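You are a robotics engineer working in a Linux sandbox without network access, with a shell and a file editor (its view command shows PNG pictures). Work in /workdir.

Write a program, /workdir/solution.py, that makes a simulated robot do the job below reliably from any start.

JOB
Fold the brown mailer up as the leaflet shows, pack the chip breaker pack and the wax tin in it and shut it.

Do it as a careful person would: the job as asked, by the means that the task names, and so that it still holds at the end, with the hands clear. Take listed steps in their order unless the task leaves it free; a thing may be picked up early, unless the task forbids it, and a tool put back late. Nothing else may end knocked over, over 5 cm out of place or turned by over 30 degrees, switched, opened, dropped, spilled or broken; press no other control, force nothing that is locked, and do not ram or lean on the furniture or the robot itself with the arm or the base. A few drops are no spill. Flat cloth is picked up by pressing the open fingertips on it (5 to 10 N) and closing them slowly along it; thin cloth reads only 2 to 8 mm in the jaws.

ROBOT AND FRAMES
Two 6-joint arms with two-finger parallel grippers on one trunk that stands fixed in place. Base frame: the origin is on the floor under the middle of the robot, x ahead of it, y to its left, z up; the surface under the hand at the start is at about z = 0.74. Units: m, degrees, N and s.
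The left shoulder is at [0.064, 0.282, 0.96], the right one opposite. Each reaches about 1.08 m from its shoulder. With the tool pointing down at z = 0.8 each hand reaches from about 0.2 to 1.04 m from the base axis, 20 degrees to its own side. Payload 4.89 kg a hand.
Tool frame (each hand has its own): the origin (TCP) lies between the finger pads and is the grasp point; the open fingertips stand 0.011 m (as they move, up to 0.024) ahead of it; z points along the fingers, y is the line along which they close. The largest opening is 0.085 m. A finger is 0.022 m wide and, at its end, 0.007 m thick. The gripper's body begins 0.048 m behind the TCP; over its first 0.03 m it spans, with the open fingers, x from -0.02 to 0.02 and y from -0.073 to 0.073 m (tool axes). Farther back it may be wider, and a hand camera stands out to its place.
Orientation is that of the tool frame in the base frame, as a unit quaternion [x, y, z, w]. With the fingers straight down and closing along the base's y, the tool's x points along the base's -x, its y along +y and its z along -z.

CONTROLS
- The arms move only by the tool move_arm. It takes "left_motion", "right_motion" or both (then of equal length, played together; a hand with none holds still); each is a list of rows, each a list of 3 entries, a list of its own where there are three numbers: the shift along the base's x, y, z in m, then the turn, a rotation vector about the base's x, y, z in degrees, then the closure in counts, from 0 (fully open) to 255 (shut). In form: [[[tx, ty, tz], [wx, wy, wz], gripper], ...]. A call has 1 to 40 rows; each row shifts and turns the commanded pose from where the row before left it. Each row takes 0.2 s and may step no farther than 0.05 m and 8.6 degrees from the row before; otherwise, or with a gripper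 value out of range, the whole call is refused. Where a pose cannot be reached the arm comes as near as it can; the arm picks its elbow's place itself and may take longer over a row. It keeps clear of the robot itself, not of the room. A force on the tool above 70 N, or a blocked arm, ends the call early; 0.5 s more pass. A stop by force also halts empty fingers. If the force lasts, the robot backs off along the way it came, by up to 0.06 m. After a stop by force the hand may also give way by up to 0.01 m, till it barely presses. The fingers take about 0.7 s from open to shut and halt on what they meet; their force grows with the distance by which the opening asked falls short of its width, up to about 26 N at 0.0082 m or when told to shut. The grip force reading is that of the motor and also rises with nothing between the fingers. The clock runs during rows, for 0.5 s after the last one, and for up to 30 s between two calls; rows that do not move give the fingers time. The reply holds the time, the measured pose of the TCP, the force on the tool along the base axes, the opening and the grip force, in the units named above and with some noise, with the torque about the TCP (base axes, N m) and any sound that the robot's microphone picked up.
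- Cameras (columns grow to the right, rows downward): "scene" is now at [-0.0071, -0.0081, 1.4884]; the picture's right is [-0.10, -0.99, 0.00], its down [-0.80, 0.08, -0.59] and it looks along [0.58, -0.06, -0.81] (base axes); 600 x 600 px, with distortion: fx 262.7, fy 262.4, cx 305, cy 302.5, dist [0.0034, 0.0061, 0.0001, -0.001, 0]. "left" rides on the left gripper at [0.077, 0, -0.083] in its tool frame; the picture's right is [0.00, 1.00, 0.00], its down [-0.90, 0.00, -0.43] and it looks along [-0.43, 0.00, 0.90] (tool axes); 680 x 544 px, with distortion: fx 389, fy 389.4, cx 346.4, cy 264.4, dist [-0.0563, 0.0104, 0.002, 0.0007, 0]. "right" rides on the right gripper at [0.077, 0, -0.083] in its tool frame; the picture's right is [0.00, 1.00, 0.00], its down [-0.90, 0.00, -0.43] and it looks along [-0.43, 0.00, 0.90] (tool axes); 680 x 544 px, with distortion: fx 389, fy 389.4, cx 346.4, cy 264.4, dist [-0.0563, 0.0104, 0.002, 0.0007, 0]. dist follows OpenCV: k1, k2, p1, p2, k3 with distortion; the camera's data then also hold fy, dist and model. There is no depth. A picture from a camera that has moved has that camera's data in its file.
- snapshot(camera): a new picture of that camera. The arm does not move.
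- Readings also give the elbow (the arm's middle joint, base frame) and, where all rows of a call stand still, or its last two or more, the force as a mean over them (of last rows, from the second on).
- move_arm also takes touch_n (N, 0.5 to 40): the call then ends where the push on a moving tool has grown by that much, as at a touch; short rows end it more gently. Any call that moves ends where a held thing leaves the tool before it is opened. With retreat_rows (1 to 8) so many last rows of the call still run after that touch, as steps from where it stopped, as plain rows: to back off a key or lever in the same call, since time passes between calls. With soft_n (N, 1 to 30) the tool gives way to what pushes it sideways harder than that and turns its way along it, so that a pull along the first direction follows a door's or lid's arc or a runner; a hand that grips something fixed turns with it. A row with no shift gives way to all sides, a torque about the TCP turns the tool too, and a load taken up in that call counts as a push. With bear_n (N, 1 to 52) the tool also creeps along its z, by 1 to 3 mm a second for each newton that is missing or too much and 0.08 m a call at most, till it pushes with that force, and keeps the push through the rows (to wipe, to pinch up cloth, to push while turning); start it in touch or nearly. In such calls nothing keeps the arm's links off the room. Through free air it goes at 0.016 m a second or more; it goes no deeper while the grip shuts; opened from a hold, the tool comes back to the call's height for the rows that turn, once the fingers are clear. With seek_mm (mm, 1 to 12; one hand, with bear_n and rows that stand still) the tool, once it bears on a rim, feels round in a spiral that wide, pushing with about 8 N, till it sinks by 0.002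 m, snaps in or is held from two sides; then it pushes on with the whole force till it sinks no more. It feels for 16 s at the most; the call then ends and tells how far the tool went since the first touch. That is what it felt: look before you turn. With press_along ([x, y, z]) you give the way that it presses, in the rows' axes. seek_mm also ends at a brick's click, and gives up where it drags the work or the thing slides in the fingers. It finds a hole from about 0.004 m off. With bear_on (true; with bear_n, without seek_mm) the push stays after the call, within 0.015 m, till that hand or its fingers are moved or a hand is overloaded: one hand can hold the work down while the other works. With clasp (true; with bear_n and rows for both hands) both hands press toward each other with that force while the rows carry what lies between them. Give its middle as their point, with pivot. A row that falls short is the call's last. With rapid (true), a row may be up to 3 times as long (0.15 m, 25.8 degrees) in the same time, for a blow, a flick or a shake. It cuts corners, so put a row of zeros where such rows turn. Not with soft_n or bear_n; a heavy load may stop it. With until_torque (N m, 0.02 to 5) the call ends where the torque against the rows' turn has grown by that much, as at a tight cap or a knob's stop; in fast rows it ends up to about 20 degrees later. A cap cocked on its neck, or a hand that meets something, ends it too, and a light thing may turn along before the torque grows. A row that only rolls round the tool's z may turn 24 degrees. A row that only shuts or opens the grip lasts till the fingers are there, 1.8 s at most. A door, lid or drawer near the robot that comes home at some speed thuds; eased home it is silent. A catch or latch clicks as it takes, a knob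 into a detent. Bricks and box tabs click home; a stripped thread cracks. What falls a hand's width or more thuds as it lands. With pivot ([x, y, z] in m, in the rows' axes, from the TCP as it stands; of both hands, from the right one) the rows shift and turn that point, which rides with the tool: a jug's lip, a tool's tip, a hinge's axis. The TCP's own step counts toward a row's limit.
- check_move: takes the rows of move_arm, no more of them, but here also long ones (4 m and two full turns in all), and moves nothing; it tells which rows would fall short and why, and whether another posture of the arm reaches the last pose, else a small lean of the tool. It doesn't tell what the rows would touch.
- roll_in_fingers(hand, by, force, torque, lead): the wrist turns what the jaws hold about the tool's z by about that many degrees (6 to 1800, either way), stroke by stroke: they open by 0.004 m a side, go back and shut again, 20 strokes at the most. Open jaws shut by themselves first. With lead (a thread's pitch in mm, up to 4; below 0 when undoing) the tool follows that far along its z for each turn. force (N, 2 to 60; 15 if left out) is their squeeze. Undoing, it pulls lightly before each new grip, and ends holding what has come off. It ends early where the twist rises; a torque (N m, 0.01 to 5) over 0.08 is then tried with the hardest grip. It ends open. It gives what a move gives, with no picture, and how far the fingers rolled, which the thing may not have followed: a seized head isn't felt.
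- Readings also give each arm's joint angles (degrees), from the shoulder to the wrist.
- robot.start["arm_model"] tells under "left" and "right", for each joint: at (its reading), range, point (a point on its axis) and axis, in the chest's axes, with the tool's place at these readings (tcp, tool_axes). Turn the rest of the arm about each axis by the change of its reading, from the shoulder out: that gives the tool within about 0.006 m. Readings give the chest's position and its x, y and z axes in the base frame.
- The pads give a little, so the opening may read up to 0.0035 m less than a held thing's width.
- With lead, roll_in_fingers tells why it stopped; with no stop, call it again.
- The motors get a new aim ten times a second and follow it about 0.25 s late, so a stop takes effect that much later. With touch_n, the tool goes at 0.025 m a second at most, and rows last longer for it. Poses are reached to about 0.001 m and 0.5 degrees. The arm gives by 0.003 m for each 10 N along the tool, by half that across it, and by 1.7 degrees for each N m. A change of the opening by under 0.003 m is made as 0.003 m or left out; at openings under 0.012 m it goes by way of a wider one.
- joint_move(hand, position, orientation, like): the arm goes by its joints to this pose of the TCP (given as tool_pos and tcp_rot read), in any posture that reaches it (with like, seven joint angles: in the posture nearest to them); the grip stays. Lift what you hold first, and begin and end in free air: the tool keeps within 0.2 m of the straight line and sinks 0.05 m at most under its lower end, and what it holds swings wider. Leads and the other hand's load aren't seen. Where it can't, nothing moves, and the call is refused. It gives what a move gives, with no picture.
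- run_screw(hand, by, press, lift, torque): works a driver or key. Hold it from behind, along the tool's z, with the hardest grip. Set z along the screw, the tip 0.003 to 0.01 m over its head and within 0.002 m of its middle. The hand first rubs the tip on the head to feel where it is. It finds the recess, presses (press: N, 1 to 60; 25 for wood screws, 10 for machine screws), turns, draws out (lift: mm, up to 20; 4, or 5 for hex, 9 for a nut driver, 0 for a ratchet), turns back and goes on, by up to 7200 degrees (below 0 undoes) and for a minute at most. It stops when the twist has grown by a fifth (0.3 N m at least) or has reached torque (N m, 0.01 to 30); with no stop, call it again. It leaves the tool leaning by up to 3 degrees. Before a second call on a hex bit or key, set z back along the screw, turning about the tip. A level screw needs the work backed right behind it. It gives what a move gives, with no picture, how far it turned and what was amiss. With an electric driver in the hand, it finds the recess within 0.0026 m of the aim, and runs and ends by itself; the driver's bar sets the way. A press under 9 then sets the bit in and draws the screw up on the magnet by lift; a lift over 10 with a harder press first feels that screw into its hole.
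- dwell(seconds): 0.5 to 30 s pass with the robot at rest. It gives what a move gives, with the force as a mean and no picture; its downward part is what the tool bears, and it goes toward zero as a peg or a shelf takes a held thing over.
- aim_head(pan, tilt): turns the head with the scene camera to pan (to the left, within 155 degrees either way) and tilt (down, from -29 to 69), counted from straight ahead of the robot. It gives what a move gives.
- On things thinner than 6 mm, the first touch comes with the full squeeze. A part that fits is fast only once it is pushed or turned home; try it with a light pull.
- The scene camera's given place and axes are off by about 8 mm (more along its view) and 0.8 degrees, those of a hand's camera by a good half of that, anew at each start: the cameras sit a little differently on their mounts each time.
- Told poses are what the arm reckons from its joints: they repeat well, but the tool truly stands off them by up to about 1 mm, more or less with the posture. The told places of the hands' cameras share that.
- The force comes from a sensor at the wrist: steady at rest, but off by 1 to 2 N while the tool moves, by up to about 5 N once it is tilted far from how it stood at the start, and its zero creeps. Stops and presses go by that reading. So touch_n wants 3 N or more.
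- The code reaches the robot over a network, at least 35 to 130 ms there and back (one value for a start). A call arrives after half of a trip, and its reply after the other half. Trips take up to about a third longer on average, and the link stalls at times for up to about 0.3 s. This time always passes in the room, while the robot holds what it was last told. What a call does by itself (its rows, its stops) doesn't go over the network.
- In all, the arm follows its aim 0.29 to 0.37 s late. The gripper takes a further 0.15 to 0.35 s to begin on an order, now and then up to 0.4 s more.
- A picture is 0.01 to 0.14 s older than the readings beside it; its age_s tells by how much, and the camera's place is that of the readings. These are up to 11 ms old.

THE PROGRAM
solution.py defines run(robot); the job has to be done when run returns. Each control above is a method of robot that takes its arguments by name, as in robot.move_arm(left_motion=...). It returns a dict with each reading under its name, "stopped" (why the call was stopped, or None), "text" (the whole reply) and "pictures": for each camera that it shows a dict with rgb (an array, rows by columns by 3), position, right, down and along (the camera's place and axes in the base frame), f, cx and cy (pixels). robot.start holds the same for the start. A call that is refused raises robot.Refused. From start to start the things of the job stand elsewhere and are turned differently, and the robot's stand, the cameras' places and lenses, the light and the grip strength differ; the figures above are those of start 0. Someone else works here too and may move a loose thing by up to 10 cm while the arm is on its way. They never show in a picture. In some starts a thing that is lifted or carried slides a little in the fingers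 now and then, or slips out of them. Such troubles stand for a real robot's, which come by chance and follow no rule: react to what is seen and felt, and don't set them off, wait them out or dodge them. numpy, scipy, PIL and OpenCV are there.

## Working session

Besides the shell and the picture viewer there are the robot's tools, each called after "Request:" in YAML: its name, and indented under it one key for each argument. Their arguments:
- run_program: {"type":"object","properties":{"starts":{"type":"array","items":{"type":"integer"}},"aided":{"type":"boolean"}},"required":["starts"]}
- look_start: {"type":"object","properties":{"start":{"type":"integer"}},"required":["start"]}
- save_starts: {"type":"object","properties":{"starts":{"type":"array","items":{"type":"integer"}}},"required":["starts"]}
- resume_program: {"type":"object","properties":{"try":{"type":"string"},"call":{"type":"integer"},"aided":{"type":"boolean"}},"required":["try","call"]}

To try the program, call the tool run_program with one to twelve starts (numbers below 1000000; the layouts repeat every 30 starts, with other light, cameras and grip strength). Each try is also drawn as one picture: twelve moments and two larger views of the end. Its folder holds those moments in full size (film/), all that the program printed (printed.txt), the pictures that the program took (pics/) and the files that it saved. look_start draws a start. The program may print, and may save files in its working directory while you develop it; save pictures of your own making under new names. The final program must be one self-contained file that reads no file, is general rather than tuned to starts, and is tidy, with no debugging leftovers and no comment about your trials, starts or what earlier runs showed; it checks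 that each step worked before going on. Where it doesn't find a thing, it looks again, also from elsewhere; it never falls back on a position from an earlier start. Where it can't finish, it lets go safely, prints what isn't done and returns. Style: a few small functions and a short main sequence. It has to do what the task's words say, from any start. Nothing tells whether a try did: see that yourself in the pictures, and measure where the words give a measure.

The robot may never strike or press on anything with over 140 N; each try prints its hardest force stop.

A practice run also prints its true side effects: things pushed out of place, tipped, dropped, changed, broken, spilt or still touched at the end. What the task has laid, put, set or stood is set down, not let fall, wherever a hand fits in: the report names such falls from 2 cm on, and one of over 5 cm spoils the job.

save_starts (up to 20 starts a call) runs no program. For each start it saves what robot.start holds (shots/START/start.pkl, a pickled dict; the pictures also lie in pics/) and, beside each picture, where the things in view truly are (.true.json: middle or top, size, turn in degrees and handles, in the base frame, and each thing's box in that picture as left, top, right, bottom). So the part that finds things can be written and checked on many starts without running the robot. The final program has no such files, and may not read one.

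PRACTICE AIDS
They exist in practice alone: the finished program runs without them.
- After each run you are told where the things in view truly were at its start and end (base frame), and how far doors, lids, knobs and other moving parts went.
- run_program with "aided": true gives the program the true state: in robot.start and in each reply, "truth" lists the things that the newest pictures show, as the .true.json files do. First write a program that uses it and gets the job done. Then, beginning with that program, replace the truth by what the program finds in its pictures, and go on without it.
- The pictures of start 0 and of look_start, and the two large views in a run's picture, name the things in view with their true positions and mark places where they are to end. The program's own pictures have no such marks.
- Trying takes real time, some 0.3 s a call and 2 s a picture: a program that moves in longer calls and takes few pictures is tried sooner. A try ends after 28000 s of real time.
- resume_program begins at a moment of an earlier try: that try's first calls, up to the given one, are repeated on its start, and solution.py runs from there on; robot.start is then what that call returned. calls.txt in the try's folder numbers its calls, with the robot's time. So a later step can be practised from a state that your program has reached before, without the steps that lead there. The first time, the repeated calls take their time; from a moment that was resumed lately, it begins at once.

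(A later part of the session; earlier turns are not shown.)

Request:
run_program:
  starts: [3000,3002,3003,3006,3008,3009,3013,3016,3019,3021,3023,3026]

```text
start 3000: the program ran to its end; ended at 934 s after 403 calls; force stops 0; side effects: none; picture: runs/057_start3000/film.png
truly, at the start (base frame, m): brown mailer middle [0.551, -0.008, 0.741], turned -103.0 degrees; chip breaker pack middle [0.938, 0.156, 0.748], turned -34.0 degrees; brown mailer inside top [0.555, -0.009, 0.743], turned -103.0 degrees; wax tin middle [0.621, -0.23, 0.748], turned 21.0 degrees; brown mailer left wall top middle [0.588, 0.148, 0.741], turned to 0.0 degrees (shut 90.0, open 0.0); brown mailer left front ear middle [0.498, 0.126, 0.741], turned to -0.0 degrees (shut 90.0, open 0.0); brown mailer left outer wall middle [0.58, 0.116, 0.741], turned to -0.0 degrees (shut 90.0, open 0.0); brown mailer left inner wall middle [0.595, 0.18, 0.741], turned to 0.0 degrees (shut 90.0, open 0.0); brown mailer left back ear middle [0.658, 0.088, 0.741], turned to 0.0 degrees (shut 90.0, open 0.0); brown mailer front wall middle [0.47, 0.011, 0.741], turned to 0.0 degrees (shut 90.0, open 0.0); brown mailer back wall middle [0.633, -0.027, 0.741], turned to -0.0 degrees (shut 90.0, open 0.0); brown mailer left lid wing middle [0.737, 0.06, 0.741], turned to 0.0 degrees (shut 90.0, open 0.0); ball of twine middle [0.704, -0.506, 0.775], turned -135.0 degrees; brown mailer lid middle [0.712, -0.046, 0.741], turned to -0.0 degrees (shut 90.0, open 0.0); mailer leaflet middle [0.892, -0.22, 0.873], turned -134.0 degrees; brown mailer right front ear middle [0.444, -0.105, 0.741], turned to -0.0 degrees (shut 90.0, open 0.0)
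truly, at the end (base frame, m): brown mailer middle [0.604, -0.002, 0.741], turned -111.0 degrees; chip breaker pack middle [0.604, -0.004, 0.751], turned -111.0 degrees; brown mailer inside top [0.607, -0.003, 0.743], turned -111.0 degrees; wax tin middle [0.607, 0.0, 0.767], turned 21.0 degrees; brown mailer right wall top middle [0.57, -0.091, 0.801], turned to 88.8 degrees (shut 90.0, open 0.0); brown mailer left wall top middle [0.637, 0.088, 0.801], turned to 87.7 degrees (shut 90.0, open 0.0); brown mailer right lid wing middle [0.575, -0.08, 0.778], turned to 98.4 degrees (shut 90.0, open 0.0); brown mailer right outer wall middle [0.569, -0.094, 0.771], turned to 89.5 degrees (shut 90.0, open 0.0); brown mailer left lid wing middle [0.634, 0.077, 0.778], turned to 97.6 degrees (shut 90.0, open 0.0); brown mailer left outer wall middle [0.638, 0.091, 0.771], turned to 89.5 degrees (shut 90.0, open 0.0); brown mailer right inner wall middle [0.572, -0.087, 0.772], turned to 90.5 degrees (shut 90.0, open 0.0); brown mailer left inner wall middle [0.636, 0.084, 0.772], turned to 91.6 degrees (shut 90.0, open 0.0); brown mailer right back ear middle [0.598, -0.101, 0.769], turned to 89.5 degrees (shut 90.0, open 0.0); brown mailer right front ear middle [0.542, -0.08, 0.77], turned to 89.5 degrees (shut 90.0, open 0.0); brown mailer left front ear middle [0.608, 0.098, 0.77], turned to 89.7 degrees (shut 90.0, open 0.0); brown mailer lid middle [0.604, -0.002, 0.799], turned to 90.2 degrees (shut 90.0, open 0.0)
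truly, parts that move: brown mailer left wall top turns from 90 (shut) to 0 (open) degrees: 0 at the start, 0 to 94.9 on the way, 87.7 at the end; brown mailer left front ear turns from 90 (shut) to 0 (open) degrees: -0 at the start, -0.2 to 156.6 on the way, 89.7 at the end; brown mailer left outer wall turns from 90 (shut) to 0 (open) degrees: -0 at the start, -0.1 to 90.5 on the way, 89.5 at the end; brown mailer left inner wall turns from 90 (shut) to 0 (open) degrees: 0 at the start, 0 to 115.2 on the way, 91.6 at the end; brown mailer left back ear turns from 90 (shut) to 0 (open) degrees: 0 at the start, -1.1 to 154.7 on the way, 89.5 at the end; brown mailer front wall turns from 90 (shut) to 0 (open) degrees: 0 at the start, 0 to 133.4 on the way, 89.2 at the end; brown mailer back wall turns from 90 (shut) to 0 (open) degrees: -0 at the start, -0 to 135.1 on the way, 91.1 at the end; brown mailer left lid wing turns from 90 (shut) to 0 (open) degrees: 0 at the start, 0 to 164.3 on the way, 97.6 at the end
The mailer is folded, packed and shut.

start 3002: the program ran to its end; ended at 890 s after 401 calls; force stops 0; side effects: none; picture: runs/057_start3002/film.png
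truly, at the start (base frame, m): brown mailer middle [0.395, -0.014, 0.741], turned -65.0 degrees; chip breaker pack middle [0.578, 0.264, 0.748], turned 26.0 degrees; brown mailer inside top [0.398, -0.012, 0.743], turned -65.0 degrees; wax tin middle [0.567, -0.251, 0.748], turned -120.0 degrees; brown mailer left lid wing middle [0.499, 0.155, 0.741], turned to 0.0 degrees (shut 90.0, open 0.0); brown mailer tuck flap middle [0.616, 0.089, 0.741], turned to -0.0 degrees (shut 90.0, open 0.0); brown mailer lid middle [0.545, 0.056, 0.741], turned to -0.0 degrees (shut 90.0, open 0.0); brown mailer left back ear middle [0.419, 0.128, 0.741], turned to 0.0 degrees (shut 90.0, open 0.0); brown mailer back wall middle [0.471, 0.021, 0.741], turned to -0.0 degrees (shut 90.0, open 0.0); brown mailer right inner wall middle [0.476, -0.189, 0.741], turned to 0.0 degrees (shut 90.0, open 0.0); brown mailer right wall top middle [0.463, -0.16, 0.741], turned to 0.0 degrees (shut 90.0, open 0.0); brown mailer right outer wall middle [0.449, -0.13, 0.741], turned to -0.0 degrees (shut 90.0, open 0.0); brown mailer right back ear middle [0.519, -0.087, 0.741], turned to 0.0 degrees (shut 90.0, open 0.0); mailer leaflet middle [0.821, 0.064, 0.873], turned -88.0 degrees; brown mailer right lid wing middle [0.591, -0.042, 0.741], turned to 0.0 degrees (shut 90.0, open 0.0); brown mailer left outer wall middle [0.341, 0.102, 0.741], turned to -0.0 degrees (shut 90.0, open 0.0)
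truly, at the end (base frame, m): brown mailer middle [0.413, -0.006, 0.741], turned -83.0 degrees; chip breaker pack middle [0.415, -0.01, 0.751], turned -84.0 degrees; brown mailer inside top [0.416, -0.005, 0.743], turned -83.0 degrees; wax tin middle [0.416, -0.004, 0.767], turned -120.0 degrees; brown mailer left wall top middle [0.401, 0.089, 0.8], turned to 90.5 degrees (shut 90.0, open 0.0); brown mailer right wall top middle [0.424, -0.1, 0.8], turned to 92.6 degrees (shut 90.0, open 0.0); brown mailer left outer wall middle [0.401, 0.092, 0.771], turned to 89.5 degrees (shut 90.0, open 0.0); brown mailer left lid wing middle [0.403, 0.078, 0.778], turned to 98.3 degrees (shut 90.0, open 0.0); brown mailer right outer wall middle [0.424, -0.104, 0.771], turned to 89.5 degrees (shut 90.0, open 0.0); brown mailer right lid wing middle [0.423, -0.089, 0.777], turned to 98.1 degrees (shut 90.0, open 0.0); brown mailer left inner wall middle [0.402, 0.085, 0.771], turned to 88.8 degrees (shut 90.0, open 0.0); brown mailer right inner wall middle [0.423, -0.097, 0.771], turned to 86.7 degrees (shut 90.0, open 0.0); brown mailer right back ear middle [0.453, -0.097, 0.769], turned to 89.5 degrees (shut 90.0, open 0.0); brown mailer right front ear middle [0.393, -0.104, 0.77], turned to 89.5 degrees (shut 90.0, open 0.0); brown mailer lid middle [0.413, -0.006, 0.799], turned to 90.6 degrees (shut 90.0, open 0.0); brown mailer back wall middle [0.466, 0.0, 0.771], turned to 91.2 degrees (shut 90.0, open 0.0)
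truly, parts that move: brown mailer left lid wing turns from 90 (shut) to 0 (open) degrees: 0 at the start, 0 to 165.3 on the way, 98.3 at the end; brown mailer tuck flap turns from 90 (shut) to 0 (open) degrees: -0 at the start, -0 to 112.5 on the way, 89 at the end; brown mailer lid turns from 90 (shut) to 0 (open) degrees: -0 at the start, -5.9 to 90.6 on the way, 90.6 at the end; brown mailer left back ear turns from 90 (shut) to 0 (open) degrees: 0 at the start, -1 to 156.4 on the way, 89.5 at the end; brown mailer back wall turns from 90 (shut) to 0 (open) degrees: -0 at the start, -0 to 135.1 on the way, 91.2 at the end; brown mailer right inner wall turns from 90 (shut) to 0 (open) degrees: 0 at the start, -0.1 to 110.8 on the way, 86.7 at the end; brown mailer right wall top turns from 90 (shut) to 0 (open) degrees: 0 at the start, -0.1 to 97.5 on the way, 92.6 at the end; brown mailer right outer wall turns from 90 (shut) to 0 (open) degrees: -0 at the start, -0.1 to 90.5 on the way, 89.5 at the end
break_back_crease: the edge slipped off the fingers
The mailer is folded, packed and shut.

start 3003: the program ran to its end; ended at 918 s after 409 calls; force stops 0; side effects: none; picture: runs/057_start3003/film.png
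truly, at the start (base frame, m): brown mailer middle [0.436, -0.09, 0.741], turned -101.0 degrees; chip breaker pack middle [0.534, 0.267, 0.748], turned 114.0 degrees; brown mailer inside top [0.439, -0.09, 0.743], turned -101.0 degrees; wax tin middle [0.569, -0.322, 0.748], turned -61.0 degrees; ball of twine middle [0.855, -0.31, 0.775], turned -90.0 degrees; brown mailer left inner wall middle [0.472, 0.1, 0.741], turned to 0.0 degrees (shut 90.0, open 0.0); brown mailer right lid wing middle [0.578, -0.227, 0.741], turned to 0.0 degrees (shut 90.0, open 0.0); brown mailer left wall top middle [0.466, 0.068, 0.741], turned to 0.0 degrees (shut 90.0, open 0.0); brown mailer left back ear middle [0.538, 0.012, 0.741], turned to 0.0 degrees (shut 90.0, open 0.0); brown mailer left outer wall middle [0.459, 0.036, 0.741], turned to -0.0 degrees (shut 90.0, open 0.0); brown mailer left lid wing middle [0.619, -0.014, 0.741], turned to 0.0 degrees (shut 90.0, open 0.0); brown mailer right back ear middle [0.494, -0.222, 0.741], turned to 0.0 degrees (shut 90.0, open 0.0); mailer leaflet middle [0.816, 0.059, 0.873], turned -93.0 degrees; brown mailer tuck flap middle [0.675, -0.135, 0.741], turned to -0.0 degrees (shut 90.0, open 0.0); brown mailer left front ear middle [0.377, 0.042, 0.741], turned to -0.0 degrees (shut 90.0, open 0.0); brown mailer lid middle [0.598, -0.121, 0.741], turned to -0.0 degrees (shut 90.0, open 0.0)
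truly, at the end (base frame, m): brown mailer middle [0.45, -0.08, 0.741], turned -89.0 degrees; chip breaker pack middle [0.452, -0.083, 0.751], turned 90.0 degrees; brown mailer inside top [0.454, -0.08, 0.743], turned -89.0 degrees; wax tin middle [0.453, -0.078, 0.767], turned -61.0 degrees; brown mailer right wall top middle [0.452, -0.176, 0.8], turned to 93.3 degrees (shut 90.0, open 0.0); brown mailer left wall top middle [0.447, 0.015, 0.801], turned to 90.0 degrees (shut 90.0, open 0.0); brown mailer right lid wing middle [0.452, -0.165, 0.778], turned to 96.8 degrees (shut 90.0, open 0.0); brown mailer right outer wall middle [0.452, -0.179, 0.771], turned to 89.5 degrees (shut 90.0, open 0.0); brown mailer left outer wall middle [0.447, 0.018, 0.771], turned to 89.5 degrees (shut 90.0, open 0.0); brown mailer left lid wing middle [0.448, 0.004, 0.778], turned to 98.0 degrees (shut 90.0, open 0.0); brown mailer right inner wall middle [0.452, -0.172, 0.771], turned to 86.0 degrees (shut 90.0, open 0.0); brown mailer right back ear middle [0.482, -0.175, 0.769], turned to 89.5 degrees (shut 90.0, open 0.0); brown mailer left inner wall middle [0.448, 0.011, 0.772], turned to 89.3 degrees (shut 90.0, open 0.0); brown mailer right front ear middle [0.421, -0.176, 0.77], turned to 89.5 degrees (shut 90.0, open 0.0); brown mailer left front ear middle [0.417, 0.014, 0.77], turned to 89.5 degrees (shut 90.0, open 0.0); brown mailer lid middle [0.45, -0.08, 0.799], turned to 90.5 degrees (shut 90.0, open 0.0)
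truly, parts that move: brown mailer left inner wall turns from 90 (shut) to 0 (open) degrees: 0 at the start, 0 to 112.2 on the way, 89.3 at the end; brown mailer right lid wing turns from 90 (shut) to 0 (open) degrees: 0 at the start, -1.5 to 163.3 on the way, 96.8 at the end; brown mailer left wall top turns from 90 (shut) to 0 (open) degrees: 0 at the start, 0 to 97.8 on the way, 90 at the end; brown mailer left back ear turns from 90 (shut) to 0 (open) degrees: 0 at the start, -1.3 to 152.2 on the way, 89.5 at the end; brown mailer left outer wall turns from 90 (shut) to 0 (open) degrees: -0 at the start, -0.2 to 90.5 on the way, 89.5 at the end; brown mailer left lid wing turns from 90 (shut) to 0 (open) degrees: 0 at the start, 0 to 164.8 on the way, 98 at the end; brown mailer right back ear turns from 90 (shut) to 0 (open) degrees: 0 at the start, -1.3 to 153.8 on the way, 89.5 at the end; brown mailer tuck flap turns from 90 (shut) to 0 (open) degrees: -0 at the start, -1.4 to 111.3 on the way, 89.1 at the end
The mailer is folded, packed and shut.

start 3006: the program ran to its end; ended at 873 s after 398 calls; force stops 0; side effects: none; picture: runs/057_start3006/film.png
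truly, at the start (base frame, m): brown mailer middle [0.466, 0.053, 0.741], turned -73.0 degrees; chip breaker pack middle [0.61, 0.39, 0.748], turned -33.0 degrees; brown mailer inside top [0.469, 0.054, 0.743], turned -73.0 degrees; wax tin middle [0.526, -0.252, 0.748], turned -170.0 degrees; brown mailer left lid wing middle [0.594, 0.205, 0.741], turned to 0.0 degrees (shut 90.0, open 0.0); brown mailer left back ear middle [0.511, 0.19, 0.741], turned to 0.0 degrees (shut 90.0, open 0.0); brown mailer left inner wall middle [0.411, 0.238, 0.741], turned to 0.0 degrees (shut 90.0, open 0.0); brown mailer left wall top middle [0.42, 0.207, 0.741], turned to 0.0 degrees (shut 90.0, open 0.0); brown mailer left outer wall middle [0.429, 0.176, 0.741], turned to -0.0 degrees (shut 90.0, open 0.0); short lattice strip middle [0.553, 0.507, 0.75], turned -2.0 degrees; brown mailer right inner wall middle [0.521, -0.132, 0.741], turned to 0.0 degrees (shut 90.0, open 0.0); brown mailer right wall top middle [0.511, -0.101, 0.741], turned to 0.0 degrees (shut 90.0, open 0.0); brown mailer right outer wall middle [0.502, -0.069, 0.741], turned to -0.0 degrees (shut 90.0, open 0.0); brown mailer lid middle [0.624, 0.1, 0.741], turned to -0.0 degrees (shut 90.0, open 0.0); brown mailer right back ear middle [0.578, -0.037, 0.741], turned to 0.0 degrees (shut 90.0, open 0.0); brown mailer back wall middle [0.546, 0.077, 0.741], turned to -0.0 degrees (shut 90.0, open 0.0)
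truly, at the end (base frame, m): brown mailer middle [0.47, 0.034, 0.741], turned -83.0 degrees; chip breaker pack middle [0.471, 0.03, 0.751], turned -83.0 degrees; brown mailer inside top [0.474, 0.034, 0.743], turned -83.0 degrees; wax tin middle [0.474, 0.036, 0.767], turned -170.0 degrees; brown mailer right wall top middle [0.482, -0.061, 0.8], turned to 92.9 degrees (shut 90.0, open 0.0); brown mailer left wall top middle [0.458, 0.128, 0.801], turned to 90.5 degrees (shut 90.0, open 0.0); brown mailer right lid wing middle [0.481, -0.049, 0.778], turned to 98.7 degrees (shut 90.0, open 0.0); brown mailer right outer wall middle [0.482, -0.064, 0.771], turned to 89.5 degrees (shut 90.0, open 0.0); brown mailer left lid wing middle [0.459, 0.118, 0.778], turned to 97.0 degrees (shut 90.0, open 0.0); brown mailer left outer wall middle [0.457, 0.132, 0.771], turned to 89.5 degrees (shut 90.0, open 0.0); brown mailer right inner wall middle [0.481, -0.057, 0.771], turned to 86.4 degrees (shut 90.0, open 0.0); brown mailer left inner wall middle [0.458, 0.124, 0.771], turned to 88.9 degrees (shut 90.0, open 0.0); brown mailer right back ear middle [0.511, -0.057, 0.769], turned to 89.5 degrees (shut 90.0, open 0.0); brown mailer right front ear middle [0.452, -0.064, 0.77], turned to 89.5 degrees (shut 90.0, open 0.0); brown mailer lid middle [0.47, 0.034, 0.799], turned to 90.4 degrees (shut 90.0, open 0.0); brown mailer back wall middle [0.523, 0.041, 0.771], turned to 91.2 degrees (shut 90.0, open 0.0)
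truly, parts that move: brown mailer left lid wing turns from 90 (shut) to 0 (open) degrees: 0 at the start, 0 to 164.3 on the way, 97 at the end; brown mailer left back ear turns from 90 (shut) to 0 (open) degrees: 0 at the start, -1.2 to 155.5 on the way, 89.5 at the end; brown mailer left inner wall turns from 90 (shut) to 0 (open) degrees: 0 at the start, 0 to 110.4 on the way, 88.9 at the end; brown mailer left wall top turns from 90 (shut) to 0 (open) degrees: 0 at the start, 0 to 95.8 on the way, 90.5 at the end; brown mailer left outer wall turns from 90 (shut) to 0 (open) degrees: -0 at the start, -0.1 to 90.5 on the way, 89.5 at the end; brown mailer right inner wall turns from 90 (shut) to 0 (open) degrees: 0 at the start, 0 to 110.1 on the way, 86.4 at the end; brown mailer right wall top turns from 90 (shut) to 0 (open) degrees: 0 at the start, 0 to 98.4 on the way, 92.9 at the end; brown mailer right outer wall turns from 90 (shut) to 0 (open) degrees: -0 at the start, -0.1 to 90.5 on the way, 89.5 at the end
The mailer is folded, packed and shut.

start 3008: the program ran to its end; ended at 864 s after 397 calls; force stops 0; side effects: none; picture: runs/057_start3008/film.png
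truly, at the start (base frame, m): brown mailer middle [0.483, 0.024, 0.741], turned -96.0 degrees; chip breaker pack middle [0.687, 0.286, 0.748], turned -11.0 degrees; brown mailer inside top [0.487, 0.024, 0.743], turned -96.0 degrees; wax tin middle [0.566, -0.334, 0.748], turned 76.0 degrees; brown mailer left inner wall middle [0.503, 0.216, 0.741], turned to 0.0 degrees (shut 90.0, open 0.0); brown mailer left wall top middle [0.499, 0.184, 0.741], turned to 0.0 degrees (shut 90.0, open 0.0); brown mailer left outer wall middle [0.496, 0.152, 0.741], turned to -0.0 degrees (shut 90.0, open 0.0); brown mailer left back ear middle [0.577, 0.134, 0.741], turned to 0.0 degrees (shut 90.0, open 0.0); ball of twine middle [0.955, -0.36, 0.775], turned -90.0 degrees; brown mailer right lid wing middle [0.638, -0.1, 0.741], turned to 0.0 degrees (shut 90.0, open 0.0); short lattice strip middle [0.603, 0.407, 0.75], turned -2.0 degrees; brown mailer left front ear middle [0.413, 0.151, 0.741], turned to -0.0 degrees (shut 90.0, open 0.0); brown mailer left lid wing middle [0.659, 0.116, 0.741], turned to 0.0 degrees (shut 90.0, open 0.0); walnut brace middle [0.448, 0.407, 0.75], turned 2.0 degrees; brown mailer right back ear middle [0.553, -0.102, 0.741], turned to 0.0 degrees (shut 90.0, open 0.0); brown mailer right inner wall middle [0.464, -0.168, 0.741], turned to 0.0 degrees (shut 90.0, open 0.0)
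truly, at the end (base frame, m): brown mailer middle [0.517, -0.01, 0.741], turned -91.0 degrees; chip breaker pack middle [0.514, -0.011, 0.751], turned -91.0 degrees; brown mailer inside top [0.521, -0.01, 0.743], turned -91.0 degrees; wax tin middle [0.522, -0.008, 0.767], turned 76.0 degrees; brown mailer right wall top middle [0.516, -0.105, 0.8], turned to 92.5 degrees (shut 90.0, open 0.0); brown mailer left wall top middle [0.518, 0.085, 0.801], turned to 88.2 degrees (shut 90.0, open 0.0); brown mailer right outer wall middle [0.516, -0.109, 0.771], turned to 89.5 degrees (shut 90.0, open 0.0); brown mailer right lid wing middle [0.517, -0.094, 0.777], turned to 98.4 degrees (shut 90.0, open 0.0); brown mailer left outer wall middle [0.518, 0.088, 0.771], turned to 89.5 degrees (shut 90.0, open 0.0); brown mailer left lid wing middle [0.519, 0.074, 0.777], turned to 96.6 degrees (shut 90.0, open 0.0); brown mailer right inner wall middle [0.516, -0.102, 0.771], turned to 86.8 degrees (shut 90.0, open 0.0); brown mailer right back ear middle [0.545, -0.106, 0.769], turned to 89.5 degrees (shut 90.0, open 0.0); brown mailer left inner wall middle [0.518, 0.081, 0.772], turned to 91.1 degrees (shut 90.0, open 0.0); brown mailer right front ear middle [0.485, -0.105, 0.77], turned to 89.5 degrees (shut 90.0, open 0.0); brown mailer left front ear middle [0.488, 0.085, 0.77], turned to 89.5 degrees (shut 90.0, open 0.0); brown mailer lid middle [0.517, -0.01, 0.798], turned to 91.2 degrees (shut 90.0, open 0.0)
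truly, parts that move: brown mailer left inner wall turns from 90 (shut) to 0 (open) degrees: 0 at the start, 0 to 111.9 on the way, 91.1 at the end; brown mailer left wall top turns from 90 (shut) to 0 (open) degrees: 0 at the start, 0 to 92 on the way, 88.2 at the end; brown mailer left outer wall turns from 90 (shut) to 0 (open) degrees: -0 at the start, -0.1 to 90.5 on the way, 89.5 at the end; brown mailer left back ear turns from 90 (shut) to 0 (open) degrees: 0 at the start, -1.2 to 152.8 on the way, 89.5 at the end; brown mailer right lid wing turns from 90 (shut) to 0 (open) degrees: 0 at the start, -1.3 to 165.8 on the way, 98.4 at the end; brown mailer left front ear turns from 90 (shut) to 0 (open) degrees: -0 at the start, -0.2 to 155.2 on the way, 89.5 at the end; brown mailer left lid wing turns from 90 (shut) to 0 (open) degrees: 0 at the start, 0 to 162.8 on the way, 96.6 at the end; brown mailer right back ear turns from 90 (shut) to 0 (open) degrees: 0 at the start, -1.2 to 154.1 on the way, 89.5 at the end
The mailer is folded, packed and shut.

start 3009: the program ran to its end; ended at 892 s after 403 calls; force stops 0; side effects: none; picture: runs/057_start3009/film.png
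truly, at the start (base frame, m): brown mailer middle [0.559, 0.063, 0.741], turned -118.0 degrees; chip breaker pack middle [0.908, 0.114, 0.748], turned -134.0 degrees; brown mailer inside top [0.563, 0.061, 0.743], turned -118.0 degrees; wax tin middle [0.484, -0.226, 0.748], turned -124.0 degrees; brown mailer left inner wall middle [0.65, 0.233, 0.741], turned to 0.0 degrees (shut 90.0, open 0.0); brown mailer left wall top middle [0.635, 0.205, 0.741], turned to 0.0 degrees (shut 90.0, open 0.0); mailer leaflet middle [0.862, -0.191, 0.873], turned -144.0 degrees; brown mailer left outer wall middle [0.62, 0.176, 0.741], turned to -0.0 degrees (shut 90.0, open 0.0); brown mailer right lid wing middle [0.655, -0.111, 0.741], turned to 0.0 degrees (shut 90.0, open 0.0); brown mailer left back ear middle [0.688, 0.129, 0.741], turned to 0.0 degrees (shut 90.0, open 0.0); brown mailer left front ear middle [0.543, 0.206, 0.741], turned to -0.0 degrees (shut 90.0, open 0.0); brown mailer right back ear middle [0.576, -0.08, 0.741], turned to 0.0 degrees (shut 90.0, open 0.0); walnut brace middle [0.887, 0.466, 0.75], turned -43.0 degrees; ball of twine middle [0.704, -0.435, 0.775], turned -135.0 degrees; brown mailer left lid wing middle [0.757, 0.081, 0.741], turned to 0.0 degrees (shut 90.0, open 0.0); brown mailer tuck flap middle [0.775, -0.052, 0.741], turned to -0.0 degrees (shut 90.0, open 0.0)
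truly, at the end (base frame, m): brown mailer middle [0.575, 0.062, 0.741], turned -118.0 degrees; chip breaker pack middle [0.576, 0.06, 0.751], turned -118.0 degrees; brown mailer inside top [0.578, 0.06, 0.743], turned -118.0 degrees; wax tin middle [0.579, 0.063, 0.767], turned -124.0 degrees; brown mailer right wall top middle [0.53, -0.022, 0.801], turned to 89.2 degrees (shut 90.0, open 0.0); brown mailer left wall top middle [0.619, 0.146, 0.801], turned to 88.3 degrees (shut 90.0, open 0.0); brown mailer right outer wall middle [0.529, -0.025, 0.771], turned to 89.5 degrees (shut 90.0, open 0.0); brown mailer right lid wing middle [0.536, -0.013, 0.777], turned to 97.9 degrees (shut 90.0, open 0.0); brown mailer left outer wall middle [0.621, 0.149, 0.771], turned to 89.5 degrees (shut 90.0, open 0.0); brown mailer left lid wing middle [0.614, 0.136, 0.777], turned to 98.0 degrees (shut 90.0, open 0.0); brown mailer right inner wall middle [0.532, -0.019, 0.772], turned to 90.1 degrees (shut 90.0, open 0.0); brown mailer right back ear middle [0.557, -0.036, 0.769], turned to 89.5 degrees (shut 90.0, open 0.0); brown mailer left inner wall middle [0.617, 0.143, 0.772], turned to 91.0 degrees (shut 90.0, open 0.0); brown mailer right front ear middle [0.503, -0.008, 0.77], turned to 89.5 degrees (shut 90.0, open 0.0); brown mailer lid middle [0.575, 0.062, 0.798], turned to 91.2 degrees (shut 90.0, open 0.0); brown mailer back wall middle [0.622, 0.037, 0.771], turned to 91.2 degrees (shut 90.0, open 0.0)
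truly, parts that move: brown mailer left inner wall turns from 90 (shut) to 0 (open) degrees: 0 at the start, 0 to 109 on the way, 91 at the end; brown mailer left wall top turns from 90 (shut) to 0 (open) degrees: 0 at the start, 0 to 96.9 on the way, 88.3 at the end; brown mailer left outer wall turns from 90 (shut) to 0 (open) degrees: -0 at the start, -0.1 to 90.4 on the way, 89.5 at the end; brown mailer right lid wing turns from 90 (shut) to 0 (open) degrees: 0 at the start, -1.2 to 164.7 on the way, 97.9 at the end; brown mailer left back ear turns from 90 (shut) to 0 (open) degrees: 0 at the start, -1.1 to 153.4 on the way, 89.5 at the end; brown mailer left front ear turns from 90 (shut) to 0 (open) degrees: -0 at the start, -0.1 to 156.9 on the way, 89.7 at the end; brown mailer right back ear turns from 90 (shut) to 0 (open) degrees: 0 at the start, -1.2 to 151 on the way, 89.5 at the end; brown mailer left lid wing turns from 90 (shut) to 0 (open) degrees: 0 at the start, 0 to 165.4 on the way, 98 at the end
The mailer is folded, packed and shut.

start 3013: the program ran to its end; ended at 960 s after 443 calls; force stops 0; side effects: none; picture: runs/057_start3013/film.png
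truly, at the start (base frame, m): brown mailer middle [0.396, 0.09, 0.741], turned -78.0 degrees; chip breaker pack middle [0.615, 0.318, 0.748], turned 166.0 degrees; brown mailer inside top [0.4, 0.09, 0.743], turned -78.0 degrees; wax tin middle [0.524, -0.225, 0.748], turned -167.0 degrees; brown mailer right inner wall middle [0.436, -0.099, 0.741], turned to 0.0 degrees (shut 90.0, open 0.0); brown mailer right back ear middle [0.501, -0.01, 0.741], turned to 0.0 degrees (shut 90.0, open 0.0); short lattice strip middle [0.503, 0.457, 0.75], turned -2.0 degrees; brown mailer right wall top middle [0.429, -0.068, 0.741], turned to 0.0 degrees (shut 90.0, open 0.0); short lattice strip middle [0.507, 0.503, 0.75], turned -1.0 degrees; brown mailer right lid wing middle [0.581, 0.018, 0.741], turned to 0.0 degrees (shut 90.0, open 0.0); brown mailer right outer wall middle [0.423, -0.036, 0.741], turned to -0.0 degrees (shut 90.0, open 0.0); mailer leaflet middle [0.794, -0.007, 0.873], turned -92.0 degrees; short lattice strip middle [0.511, 0.549, 0.75], turned 0.0 degrees; brown mailer left lid wing middle [0.536, 0.23, 0.741], turned to 0.0 degrees (shut 90.0, open 0.0); short lattice strip middle [0.515, 0.595, 0.75], turned 1.0 degrees; brown mailer right front ear middle [0.34, -0.043, 0.741], turned to -0.0 degrees (shut 90.0, open 0.0)
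truly, at the end (base frame, m): brown mailer middle [0.435, 0.047, 0.741], turned -95.0 degrees; chip breaker pack middle [0.435, 0.044, 0.751], turned 85.0 degrees; brown mailer inside top [0.439, 0.046, 0.743], turned -95.0 degrees; wax tin middle [0.44, 0.049, 0.767], turned -167.0 degrees; brown mailer right wall top middle [0.426, -0.048, 0.8], turned to 92.4 degrees (shut 90.0, open 0.0); brown mailer left wall top middle [0.444, 0.142, 0.8], turned to 90.8 degrees (shut 90.0, open 0.0); brown mailer right outer wall middle [0.426, -0.051, 0.771], turned to 89.5 degrees (shut 90.0, open 0.0); brown mailer right lid wing middle [0.428, -0.037, 0.777], turned to 97.2 degrees (shut 90.0, open 0.0); brown mailer left outer wall middle [0.444, 0.145, 0.771], turned to 89.5 degrees (shut 90.0, open 0.0); brown mailer left lid wing middle [0.444, 0.13, 0.777], turned to 98.0 degrees (shut 90.0, open 0.0); brown mailer right inner wall middle [0.426, -0.044, 0.771], turned to 86.9 degrees (shut 90.0, open 0.0); brown mailer right back ear middle [0.455, -0.051, 0.769], turned to 89.5 degrees (shut 90.0, open 0.0); brown mailer left inner wall middle [0.444, 0.138, 0.771], turned to 88.5 degrees (shut 90.0, open 0.0); brown mailer right front ear middle [0.395, -0.045, 0.77], turned to 89.5 degrees (shut 90.0, open 0.0); brown mailer lid middle [0.435, 0.047, 0.798], turned to 91.2 degrees (shut 90.0, open 0.0); brown mailer back wall middle [0.488, 0.042, 0.771], turned to 91.2 degrees (shut 90.0, open 0.0)
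truly, parts that move: brown mailer right inner wall turns from 90 (shut) to 0 (open) degrees: 0 at the start, 0 to 110.9 on the way, 86.9 at the end; brown mailer right back ear turns from 90 (shut) to 0 (open) degrees: 0 at the start, -1.1 to 154 on the way, 89.5 at the end; brown mailer right wall top turns from 90 (shut) to 0 (open) degrees: 0 at the start, 0 to 98.8 on the way, 92.4 at the end; brown mailer right lid wing turns from 90 (shut) to 0 (open) degrees: 0 at the start, -1.2 to 164 on the way, 97.2 at the end; brown mailer right outer wall turns from 90 (shut) to 0 (open) degrees: -0 at the start, -0.1 to 90.5 on the way, 89.5 at the end; brown mailer left lid wing turns from 90 (shut) to 0 (open) degrees: 0 at the start, 0 to 164.9 on the way, 98 at the end; brown mailer right front ear turns from 90 (shut) to 0 (open) degrees: -0 at the start, -0.2 to 153.9 on the way, 89.5 at the end; brown mailer left back ear turns from 90 (shut) to 0 (open) degrees: 0 at the start, -1.1 to 153.9 on the way, 90.1 at the end
pack_breakers: the chip breaker pack is not well held
The mailer is folded, packed and shut.

start 3016: the program ran to its end; ended at 897 s after 412 calls; force stops 0; side effects: none; picture: runs/057_start3016/film.png
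truly, at the start (base frame, m): brown mailer middle [0.367, 0.021, 0.741], turned -93.0 degrees; chip breaker pack middle [0.534, 0.222, 0.748], turned 101.0 degrees; brown mailer inside top [0.371, 0.02, 0.743], turned -93.0 degrees; wax tin middle [0.564, -0.213, 0.748], turned -127.0 degrees; brown mailer right lid wing middle [0.526, -0.098, 0.741], turned to 0.0 degrees (shut 90.0, open 0.0); mailer leaflet middle [0.736, -0.086, 0.873], turned -96.0 degrees; brown mailer right back ear middle [0.442, -0.103, 0.741], turned to 0.0 degrees (shut 90.0, open 0.0); brown mailer lid middle [0.532, 0.011, 0.741], turned to -0.0 degrees (shut 90.0, open 0.0); brown mailer right wall top middle [0.357, -0.14, 0.741], turned to 0.0 degrees (shut 90.0, open 0.0); brown mailer right inner wall middle [0.355, -0.172, 0.741], turned to 0.0 degrees (shut 90.0, open 0.0); brown mailer right outer wall middle [0.359, -0.107, 0.741], turned to -0.0 degrees (shut 90.0, open 0.0); brown mailer tuck flap middle [0.61, 0.006, 0.741], turned to -0.0 degrees (shut 90.0, open 0.0); brown mailer back wall middle [0.451, 0.016, 0.741], turned to -0.0 degrees (shut 90.0, open 0.0); brown mailer left lid wing middle [0.539, 0.119, 0.741], turned to 0.0 degrees (shut 90.0, open 0.0); brown mailer right front ear middle [0.278, -0.093, 0.741], turned to -0.0 degrees (shut 90.0, open 0.0); short lattice strip middle [0.453, 0.407, 0.75], turned -2.0 degrees
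truly, at the end (base frame, m): brown mailer middle [0.402, -0.012, 0.741], turned -91.0 degrees; chip breaker pack middle [0.404, -0.015, 0.751], turned 88.0 degrees; brown mailer inside top [0.406, -0.012, 0.743], turned -91.0 degrees; wax tin middle [0.406, -0.011, 0.767], turned -128.0 degrees; brown mailer right wall top middle [0.401, -0.107, 0.8], turned to 92.2 degrees (shut 90.0, open 0.0); brown mailer left wall top middle [0.404, 0.083, 0.8], turned to 91.9 degrees (shut 90.0, open 0.0); brown mailer right outer wall middle [0.401, -0.111, 0.771], turned to 89.5 degrees (shut 90.0, open 0.0); brown mailer right lid wing middle [0.402, -0.096, 0.777], turned to 99.2 degrees (shut 90.0, open 0.0); brown mailer left outer wall middle [0.404, 0.086, 0.771], turned to 89.5 degrees (shut 90.0, open 0.0); brown mailer right inner wall middle [0.401, -0.104, 0.771], turned to 87.1 degrees (shut 90.0, open 0.0); brown mailer left lid wing middle [0.404, 0.072, 0.777], turned to 97.7 degrees (shut 90.0, open 0.0); brown mailer right back ear middle [0.43, -0.108, 0.769], turned to 89.5 degrees (shut 90.0, open 0.0); brown mailer left inner wall middle [0.404, 0.079, 0.771], turned to 87.4 degrees (shut 90.0, open 0.0); brown mailer right front ear middle [0.37, -0.107, 0.77], turned to 89.5 degrees (shut 90.0, open 0.0); brown mailer left front ear middle [0.373, 0.083, 0.77], turned to 89.5 degrees (shut 90.0, open 0.0); brown mailer lid middle [0.403, -0.012, 0.798], turned to 91.2 degrees (shut 90.0, open 0.0)
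truly, parts that move: brown mailer right lid wing turns from 90 (shut) to 0 (open) degrees: 0 at the start, -1.3 to 167.2 on the way, 99.2 at the end; brown mailer right back ear turns from 90 (shut) to 0 (open) degrees: 0 at the start, -1 to 154.9 on the way, 89.5 at the end; brown mailer lid turns from 90 (shut) to 0 (open) degrees: -0 at the start, -6.2 to 91.2 on the way, 91.2 at the end; brown mailer right wall top turns from 90 (shut) to 0 (open) degrees: 0 at the start, 0 to 98.5 on the way, 92.2 at the end; brown mailer right inner wall turns from 90 (shut) to 0 (open) degrees: 0 at the start, -0.1 to 119.1 on the way, 87.1 at the end; brown mailer right outer wall turns from 90 (shut) to 0 (open) degrees: -0 at the start, -0.1 to 90.5 on the way, 89.5 at the end; brown mailer tuck flap turns from 90 (shut) to 0 (open) degrees: -0 at the start, -0 to 113.1 on the way, 88.3 at the end; brown mailer back wall turns from 90 (shut) to 0 (open) degrees: -0 at the start, -0 to 135.1 on the way, 91.2 at the end
The mailer is folded, packed and shut.

start 3019: the program ran to its end; ended at 928 s after 404 calls; force stops 0; side effects: none; picture: runs/057_start3019/film.png
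truly, at the start (base frame, m): brown mailer middle [0.459, -0.037, 0.741], turned -75.0 degrees; chip breaker pack middle [0.554, 0.314, 0.748], turned 93.0 degrees; brown mailer inside top [0.463, -0.036, 0.743], turned -75.0 degrees; wax tin middle [0.674, -0.272, 0.748], turned -147.0 degrees; brown mailer left lid wing middle [0.59, 0.111, 0.741], turned to 0.0 degrees (shut 90.0, open 0.0); brown mailer right wall top middle [0.501, -0.192, 0.741], turned to 0.0 degrees (shut 90.0, open 0.0); brown mailer right outer wall middle [0.492, -0.161, 0.741], turned to -0.0 degrees (shut 90.0, open 0.0); brown mailer right inner wall middle [0.509, -0.224, 0.741], turned to 0.0 degrees (shut 90.0, open 0.0); brown mailer right back ear middle [0.569, -0.13, 0.741], turned to 0.0 degrees (shut 90.0, open 0.0); brown mailer tuck flap middle [0.694, 0.027, 0.741], turned to -0.0 degrees (shut 90.0, open 0.0); brown mailer right front ear middle [0.411, -0.173, 0.741], turned to -0.0 degrees (shut 90.0, open 0.0); mailer leaflet middle [0.85, -0.027, 0.873], turned -97.0 degrees; brown mailer left back ear middle [0.507, 0.099, 0.741], turned to 0.0 degrees (shut 90.0, open 0.0); brown mailer lid middle [0.618, 0.006, 0.741], turned to -0.0 degrees (shut 90.0, open 0.0); brown mailer right lid wing middle [0.647, -0.098, 0.741], turned to 0.0 degrees (shut 90.0, open 0.0); brown mailer back wall middle [0.54, -0.015, 0.741], turned to -0.0 degrees (shut 90.0, open 0.0)
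truly, at the end (base frame, m): brown mailer middle [0.463, -0.014, 0.741], turned -87.0 degrees; chip breaker pack middle [0.463, -0.016, 0.751], turned 92.0 degrees; brown mailer inside top [0.467, -0.014, 0.743], turned -87.0 degrees; wax tin middle [0.468, -0.012, 0.767], turned -147.0 degrees; brown mailer right wall top middle [0.467, -0.109, 0.8], turned to 92.4 degrees (shut 90.0, open 0.0); brown mailer left wall top middle [0.458, 0.081, 0.801], turned to 88.3 degrees (shut 90.0, open 0.0); brown mailer right lid wing middle [0.467, -0.098, 0.778], turned to 98.3 degrees (shut 90.0, open 0.0); brown mailer right outer wall middle [0.467, -0.112, 0.771], turned to 89.5 degrees (shut 90.0, open 0.0); brown mailer left lid wing middle [0.459, 0.07, 0.778], turned to 98.4 degrees (shut 90.0, open 0.0); brown mailer left outer wall middle [0.458, 0.085, 0.771], turned to 89.5 degrees (shut 90.0, open 0.0); brown mailer right inner wall middle [0.467, -0.105, 0.771], turned to 86.9 degrees (shut 90.0, open 0.0); brown mailer left inner wall middle [0.458, 0.077, 0.772], turned to 91.0 degrees (shut 90.0, open 0.0); brown mailer right back ear middle [0.497, -0.107, 0.769], turned to 89.5 degrees (shut 90.0, open 0.0); brown mailer right front ear middle [0.437, -0.11, 0.77], turned to 89.5 degrees (shut 90.0, open 0.0); brown mailer lid middle [0.463, -0.014, 0.799], turned to 90.4 degrees (shut 90.0, open 0.0); brown mailer back wall middle [0.516, -0.011, 0.771], turned to 91.2 degrees (shut 90.0, open 0.0)
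truly, parts that move: brown mailer left lid wing turns from 90 (shut) to 0 (open) degrees: 0 at the start, 0 to 165.8 on the way, 98.4 at the end; brown mailer right wall top turns from 90 (shut) to 0 (open) degrees: 0 at the start, -0.1 to 96.9 on the way, 92.4 at the end; brown mailer right outer wall turns from 90 (shut) to 0 (open) degrees: -0 at the start, -0.1 to 90.5 on the way, 89.5 at the end; brown mailer right inner wall turns from 90 (shut) to 0 (open) degrees: 0 at the start, -0.1 to 119.5 on the way, 86.9 at the end; brown mailer right back ear turns from 90 (shut) to 0 (open) degrees: 0 at the start, -1.1 to 154.1 on the way, 89.5 at the end; brown mailer tuck flap turns from 90 (shut) to 0 (open) degrees: -0 at the start, -0 to 113 on the way, 89.2 at the end; brown mailer right front ear turns from 90 (shut) to 0 (open) degrees: -0 at the start, -0.2 to 157.2 on the way, 89.5 at the end; brown mailer left back ear turns from 90 (shut) to 0 (open) degrees: 0 at the start, -1.1 to 154.2 on the way, 89.5 at the end
The mailer is folded, packed and shut.

start 3021: the program ran to its end; ended at 886 s after 388 calls; force stops 0; side effects: none; picture: runs/057_start3021/film.png
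truly, at the start (base frame, m): brown mailer middle [0.471, 0.057, 0.741], turned -78.0 degrees; chip breaker pack middle [0.661, 0.307, 0.748], turned -30.0 degrees; brown mailer inside top [0.475, 0.058, 0.743], turned -78.0 degrees; wax tin middle [0.597, -0.358, 0.748], turned 95.0 degrees; mailer leaflet middle [0.846, -0.066, 0.873], turned -95.0 degrees; brown mailer left back ear middle [0.527, 0.19, 0.741], turned to 0.0 degrees (shut 90.0, open 0.0); brown mailer left lid wing middle [0.611, 0.197, 0.741], turned to 0.0 degrees (shut 90.0, open 0.0); brown mailer right inner wall middle [0.511, -0.132, 0.741], turned to 0.0 degrees (shut 90.0, open 0.0); brown mailer right back ear middle [0.576, -0.042, 0.741], turned to 0.0 degrees (shut 90.0, open 0.0); brown mailer right lid wing middle [0.656, -0.015, 0.741], turned to 0.0 degrees (shut 90.0, open 0.0); brown mailer right wall top middle [0.505, -0.101, 0.741], turned to 0.0 degrees (shut 90.0, open 0.0); brown mailer left wall top middle [0.438, 0.214, 0.741], turned to 0.0 degrees (shut 90.0, open 0.0); brown mailer left outer wall middle [0.445, 0.182, 0.741], turned to -0.0 degrees (shut 90.0, open 0.0); brown mailer left inner wall middle [0.431, 0.246, 0.741], turned to 0.0 degrees (shut 90.0, open 0.0); brown mailer back wall middle [0.553, 0.074, 0.741], turned to -0.0 degrees (shut 90.0, open 0.0); brown mailer lid middle [0.633, 0.091, 0.741], turned to -0.0 degrees (shut 90.0, open 0.0)
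truly, at the end (base frame, m): brown mailer middle [0.482, 0.088, 0.741], turned -92.0 degrees; chip breaker pack middle [0.484, 0.087, 0.751], turned -92.0 degrees; brown mailer inside top [0.486, 0.088, 0.743], turned -92.0 degrees; wax tin middle [0.485, 0.092, 0.767], turned 95.0 degrees; brown mailer right wall top middle [0.479, -0.007, 0.801], turned to 89.8 degrees (shut 90.0, open 0.0); brown mailer left wall top middle [0.485, 0.184, 0.801], turned to 88.5 degrees (shut 90.0, open 0.0); brown mailer right outer wall middle [0.479, -0.01, 0.771], turned to 89.5 degrees (shut 90.0, open 0.0); brown mailer right lid wing middle [0.48, 0.005, 0.777], turned to 98.7 degrees (shut 90.0, open 0.0); brown mailer left outer wall middle [0.486, 0.187, 0.771], turned to 89.5 degrees (shut 90.0, open 0.0); brown mailer left lid wing middle [0.486, 0.173, 0.777], turned to 96.7 degrees (shut 90.0, open 0.0); brown mailer right inner wall middle [0.479, -0.003, 0.772], turned to 89.5 degrees (shut 90.0, open 0.0); brown mailer right back ear middle [0.509, -0.008, 0.769], turned to 89.5 degrees (shut 90.0, open 0.0); brown mailer left inner wall middle [0.485, 0.18, 0.772], turned to 90.8 degrees (shut 90.0, open 0.0); brown mailer right front ear middle [0.448, -0.006, 0.77], turned to 89.5 degrees (shut 90.0, open 0.0); brown mailer left front ear middle [0.455, 0.185, 0.77], turned to 89.5 degrees (shut 90.0, open 0.0); short lattice strip middle [0.553, 0.407, 0.75], turned -2.0 degrees
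truly, parts that move: brown mailer left back ear turns from 90 (shut) to 0 (open) degrees: 0 at the start, -1.3 to 154.4 on the way, 89.5 at the end; brown mailer left lid wing turns from 90 (shut) to 0 (open) degrees: 0 at the start, 0 to 163.2 on the way, 96.7 at the end; brown mailer right inner wall turns from 90 (shut) to 0 (open) degrees: 0 at the start, -0.1 to 119.5 on the way, 89.5 at the end; brown mailer right back ear turns from 90 (shut) to 0 (open) degrees: 0 at the start, -1.3 to 151.9 on the way, 89.5 at the end; brown mailer right lid wing turns from 90 (shut) to 0 (open) degrees: 0 at the start, -1.2 to 166.1 on the way, 98.7 at the end; brown mailer right wall top turns from 90 (shut) to 0 (open) degrees: 0 at the start, -0.1 to 95.4 on the way, 89.8 at the end; brown mailer left wall top turns from 90 (shut) to 0 (open) degrees: 0 at the start, 0 to 93.4 on the way, 88.5 at the end; brown mailer left outer wall turns from 90 (shut) to 0 (open) degrees: -0 at the start, -0.1 to 90.5 on the way, 89.5 at the end
The mailer is folded, packed and shut.

start 3023: the program ran to its end; ended at 885 s after 399 calls; force stops 0; side effects: none; picture: runs/057_start3023/film.png
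truly, at the start (base frame, m): brown mailer middle [0.369, 0.06, 0.741], turned -78.0 degrees; chip breaker pack middle [0.619, 0.269, 0.748], turned 31.0 degrees; brown mailer inside top [0.373, 0.061, 0.743], turned -78.0 degrees; wax tin middle [0.632, -0.318, 0.748], turned 104.0 degrees; brown mailer right back ear middle [0.474, -0.038, 0.741], turned to 0.0 degrees (shut 90.0, open 0.0); brown mailer right lid wing middle [0.554, -0.01, 0.741], turned to 0.0 degrees (shut 90.0, open 0.0); brown mailer right inner wall middle [0.41, -0.128, 0.741], turned to 0.0 degrees (shut 90.0, open 0.0); brown mailer right wall top middle [0.403, -0.097, 0.741], turned to 0.0 degrees (shut 90.0, open 0.0); brown mailer right outer wall middle [0.396, -0.065, 0.741], turned to -0.0 degrees (shut 90.0, open 0.0); brown mailer lid middle [0.53, 0.096, 0.741], turned to -0.0 degrees (shut 90.0, open 0.0); brown mailer back wall middle [0.45, 0.078, 0.741], turned to -0.0 degrees (shut 90.0, open 0.0); brown mailer right front ear middle [0.314, -0.073, 0.741], turned to -0.0 degrees (shut 90.0, open 0.0); mailer leaflet middle [0.82, 0.01, 0.873], turned -92.0 degrees; brown mailer tuck flap middle [0.607, 0.113, 0.741], turned to -0.0 degrees (shut 90.0, open 0.0); brown mailer left lid wing middle [0.507, 0.202, 0.741], turned to 0.0 degrees (shut 90.0, open 0.0); brown mailer front wall middle [0.287, 0.042, 0.741], turned to 0.0 degrees (shut 90.0, open 0.0)
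truly, at the end (base frame, m): brown mailer middle [0.418, 0.034, 0.741], turned -90.0 degrees; chip breaker pack middle [0.418, 0.032, 0.751], turned 89.0 degrees; brown mailer inside top [0.422, 0.034, 0.743], turned -90.0 degrees; wax tin middle [0.421, 0.038, 0.767], turned 104.0 degrees; brown mailer right wall top middle [0.417, -0.061, 0.8], turned to 93.0 degrees (shut 90.0, open 0.0); brown mailer left wall top middle [0.418, 0.129, 0.8], turned to 91.3 degrees (shut 90.0, open 0.0); brown mailer right outer wall middle [0.417, -0.065, 0.771], turned to 89.5 degrees (shut 90.0, open 0.0); brown mailer right lid wing middle [0.418, -0.05, 0.777], turned to 98.4 degrees (shut 90.0, open 0.0); brown mailer right inner wall middle [0.417, -0.057, 0.771], turned to 86.3 degrees (shut 90.0, open 0.0); brown mailer left outer wall middle [0.419, 0.132, 0.771], turned to 89.5 degrees (shut 90.0, open 0.0); brown mailer right back ear middle [0.447, -0.061, 0.769], turned to 89.5 degrees (shut 90.0, open 0.0); brown mailer left lid wing middle [0.419, 0.118, 0.777], turned to 97.4 degrees (shut 90.0, open 0.0); brown mailer right front ear middle [0.386, -0.061, 0.77], turned to 89.5 degrees (shut 90.0, open 0.0); brown mailer left inner wall middle [0.418, 0.125, 0.771], turned to 88.0 degrees (shut 90.0, open 0.0); brown mailer lid middle [0.418, 0.034, 0.798], turned to 91.2 degrees (shut 90.0, open 0.0); brown mailer back wall middle [0.471, 0.034, 0.771], turned to 91.2 degrees (shut 90.0, open 0.0)
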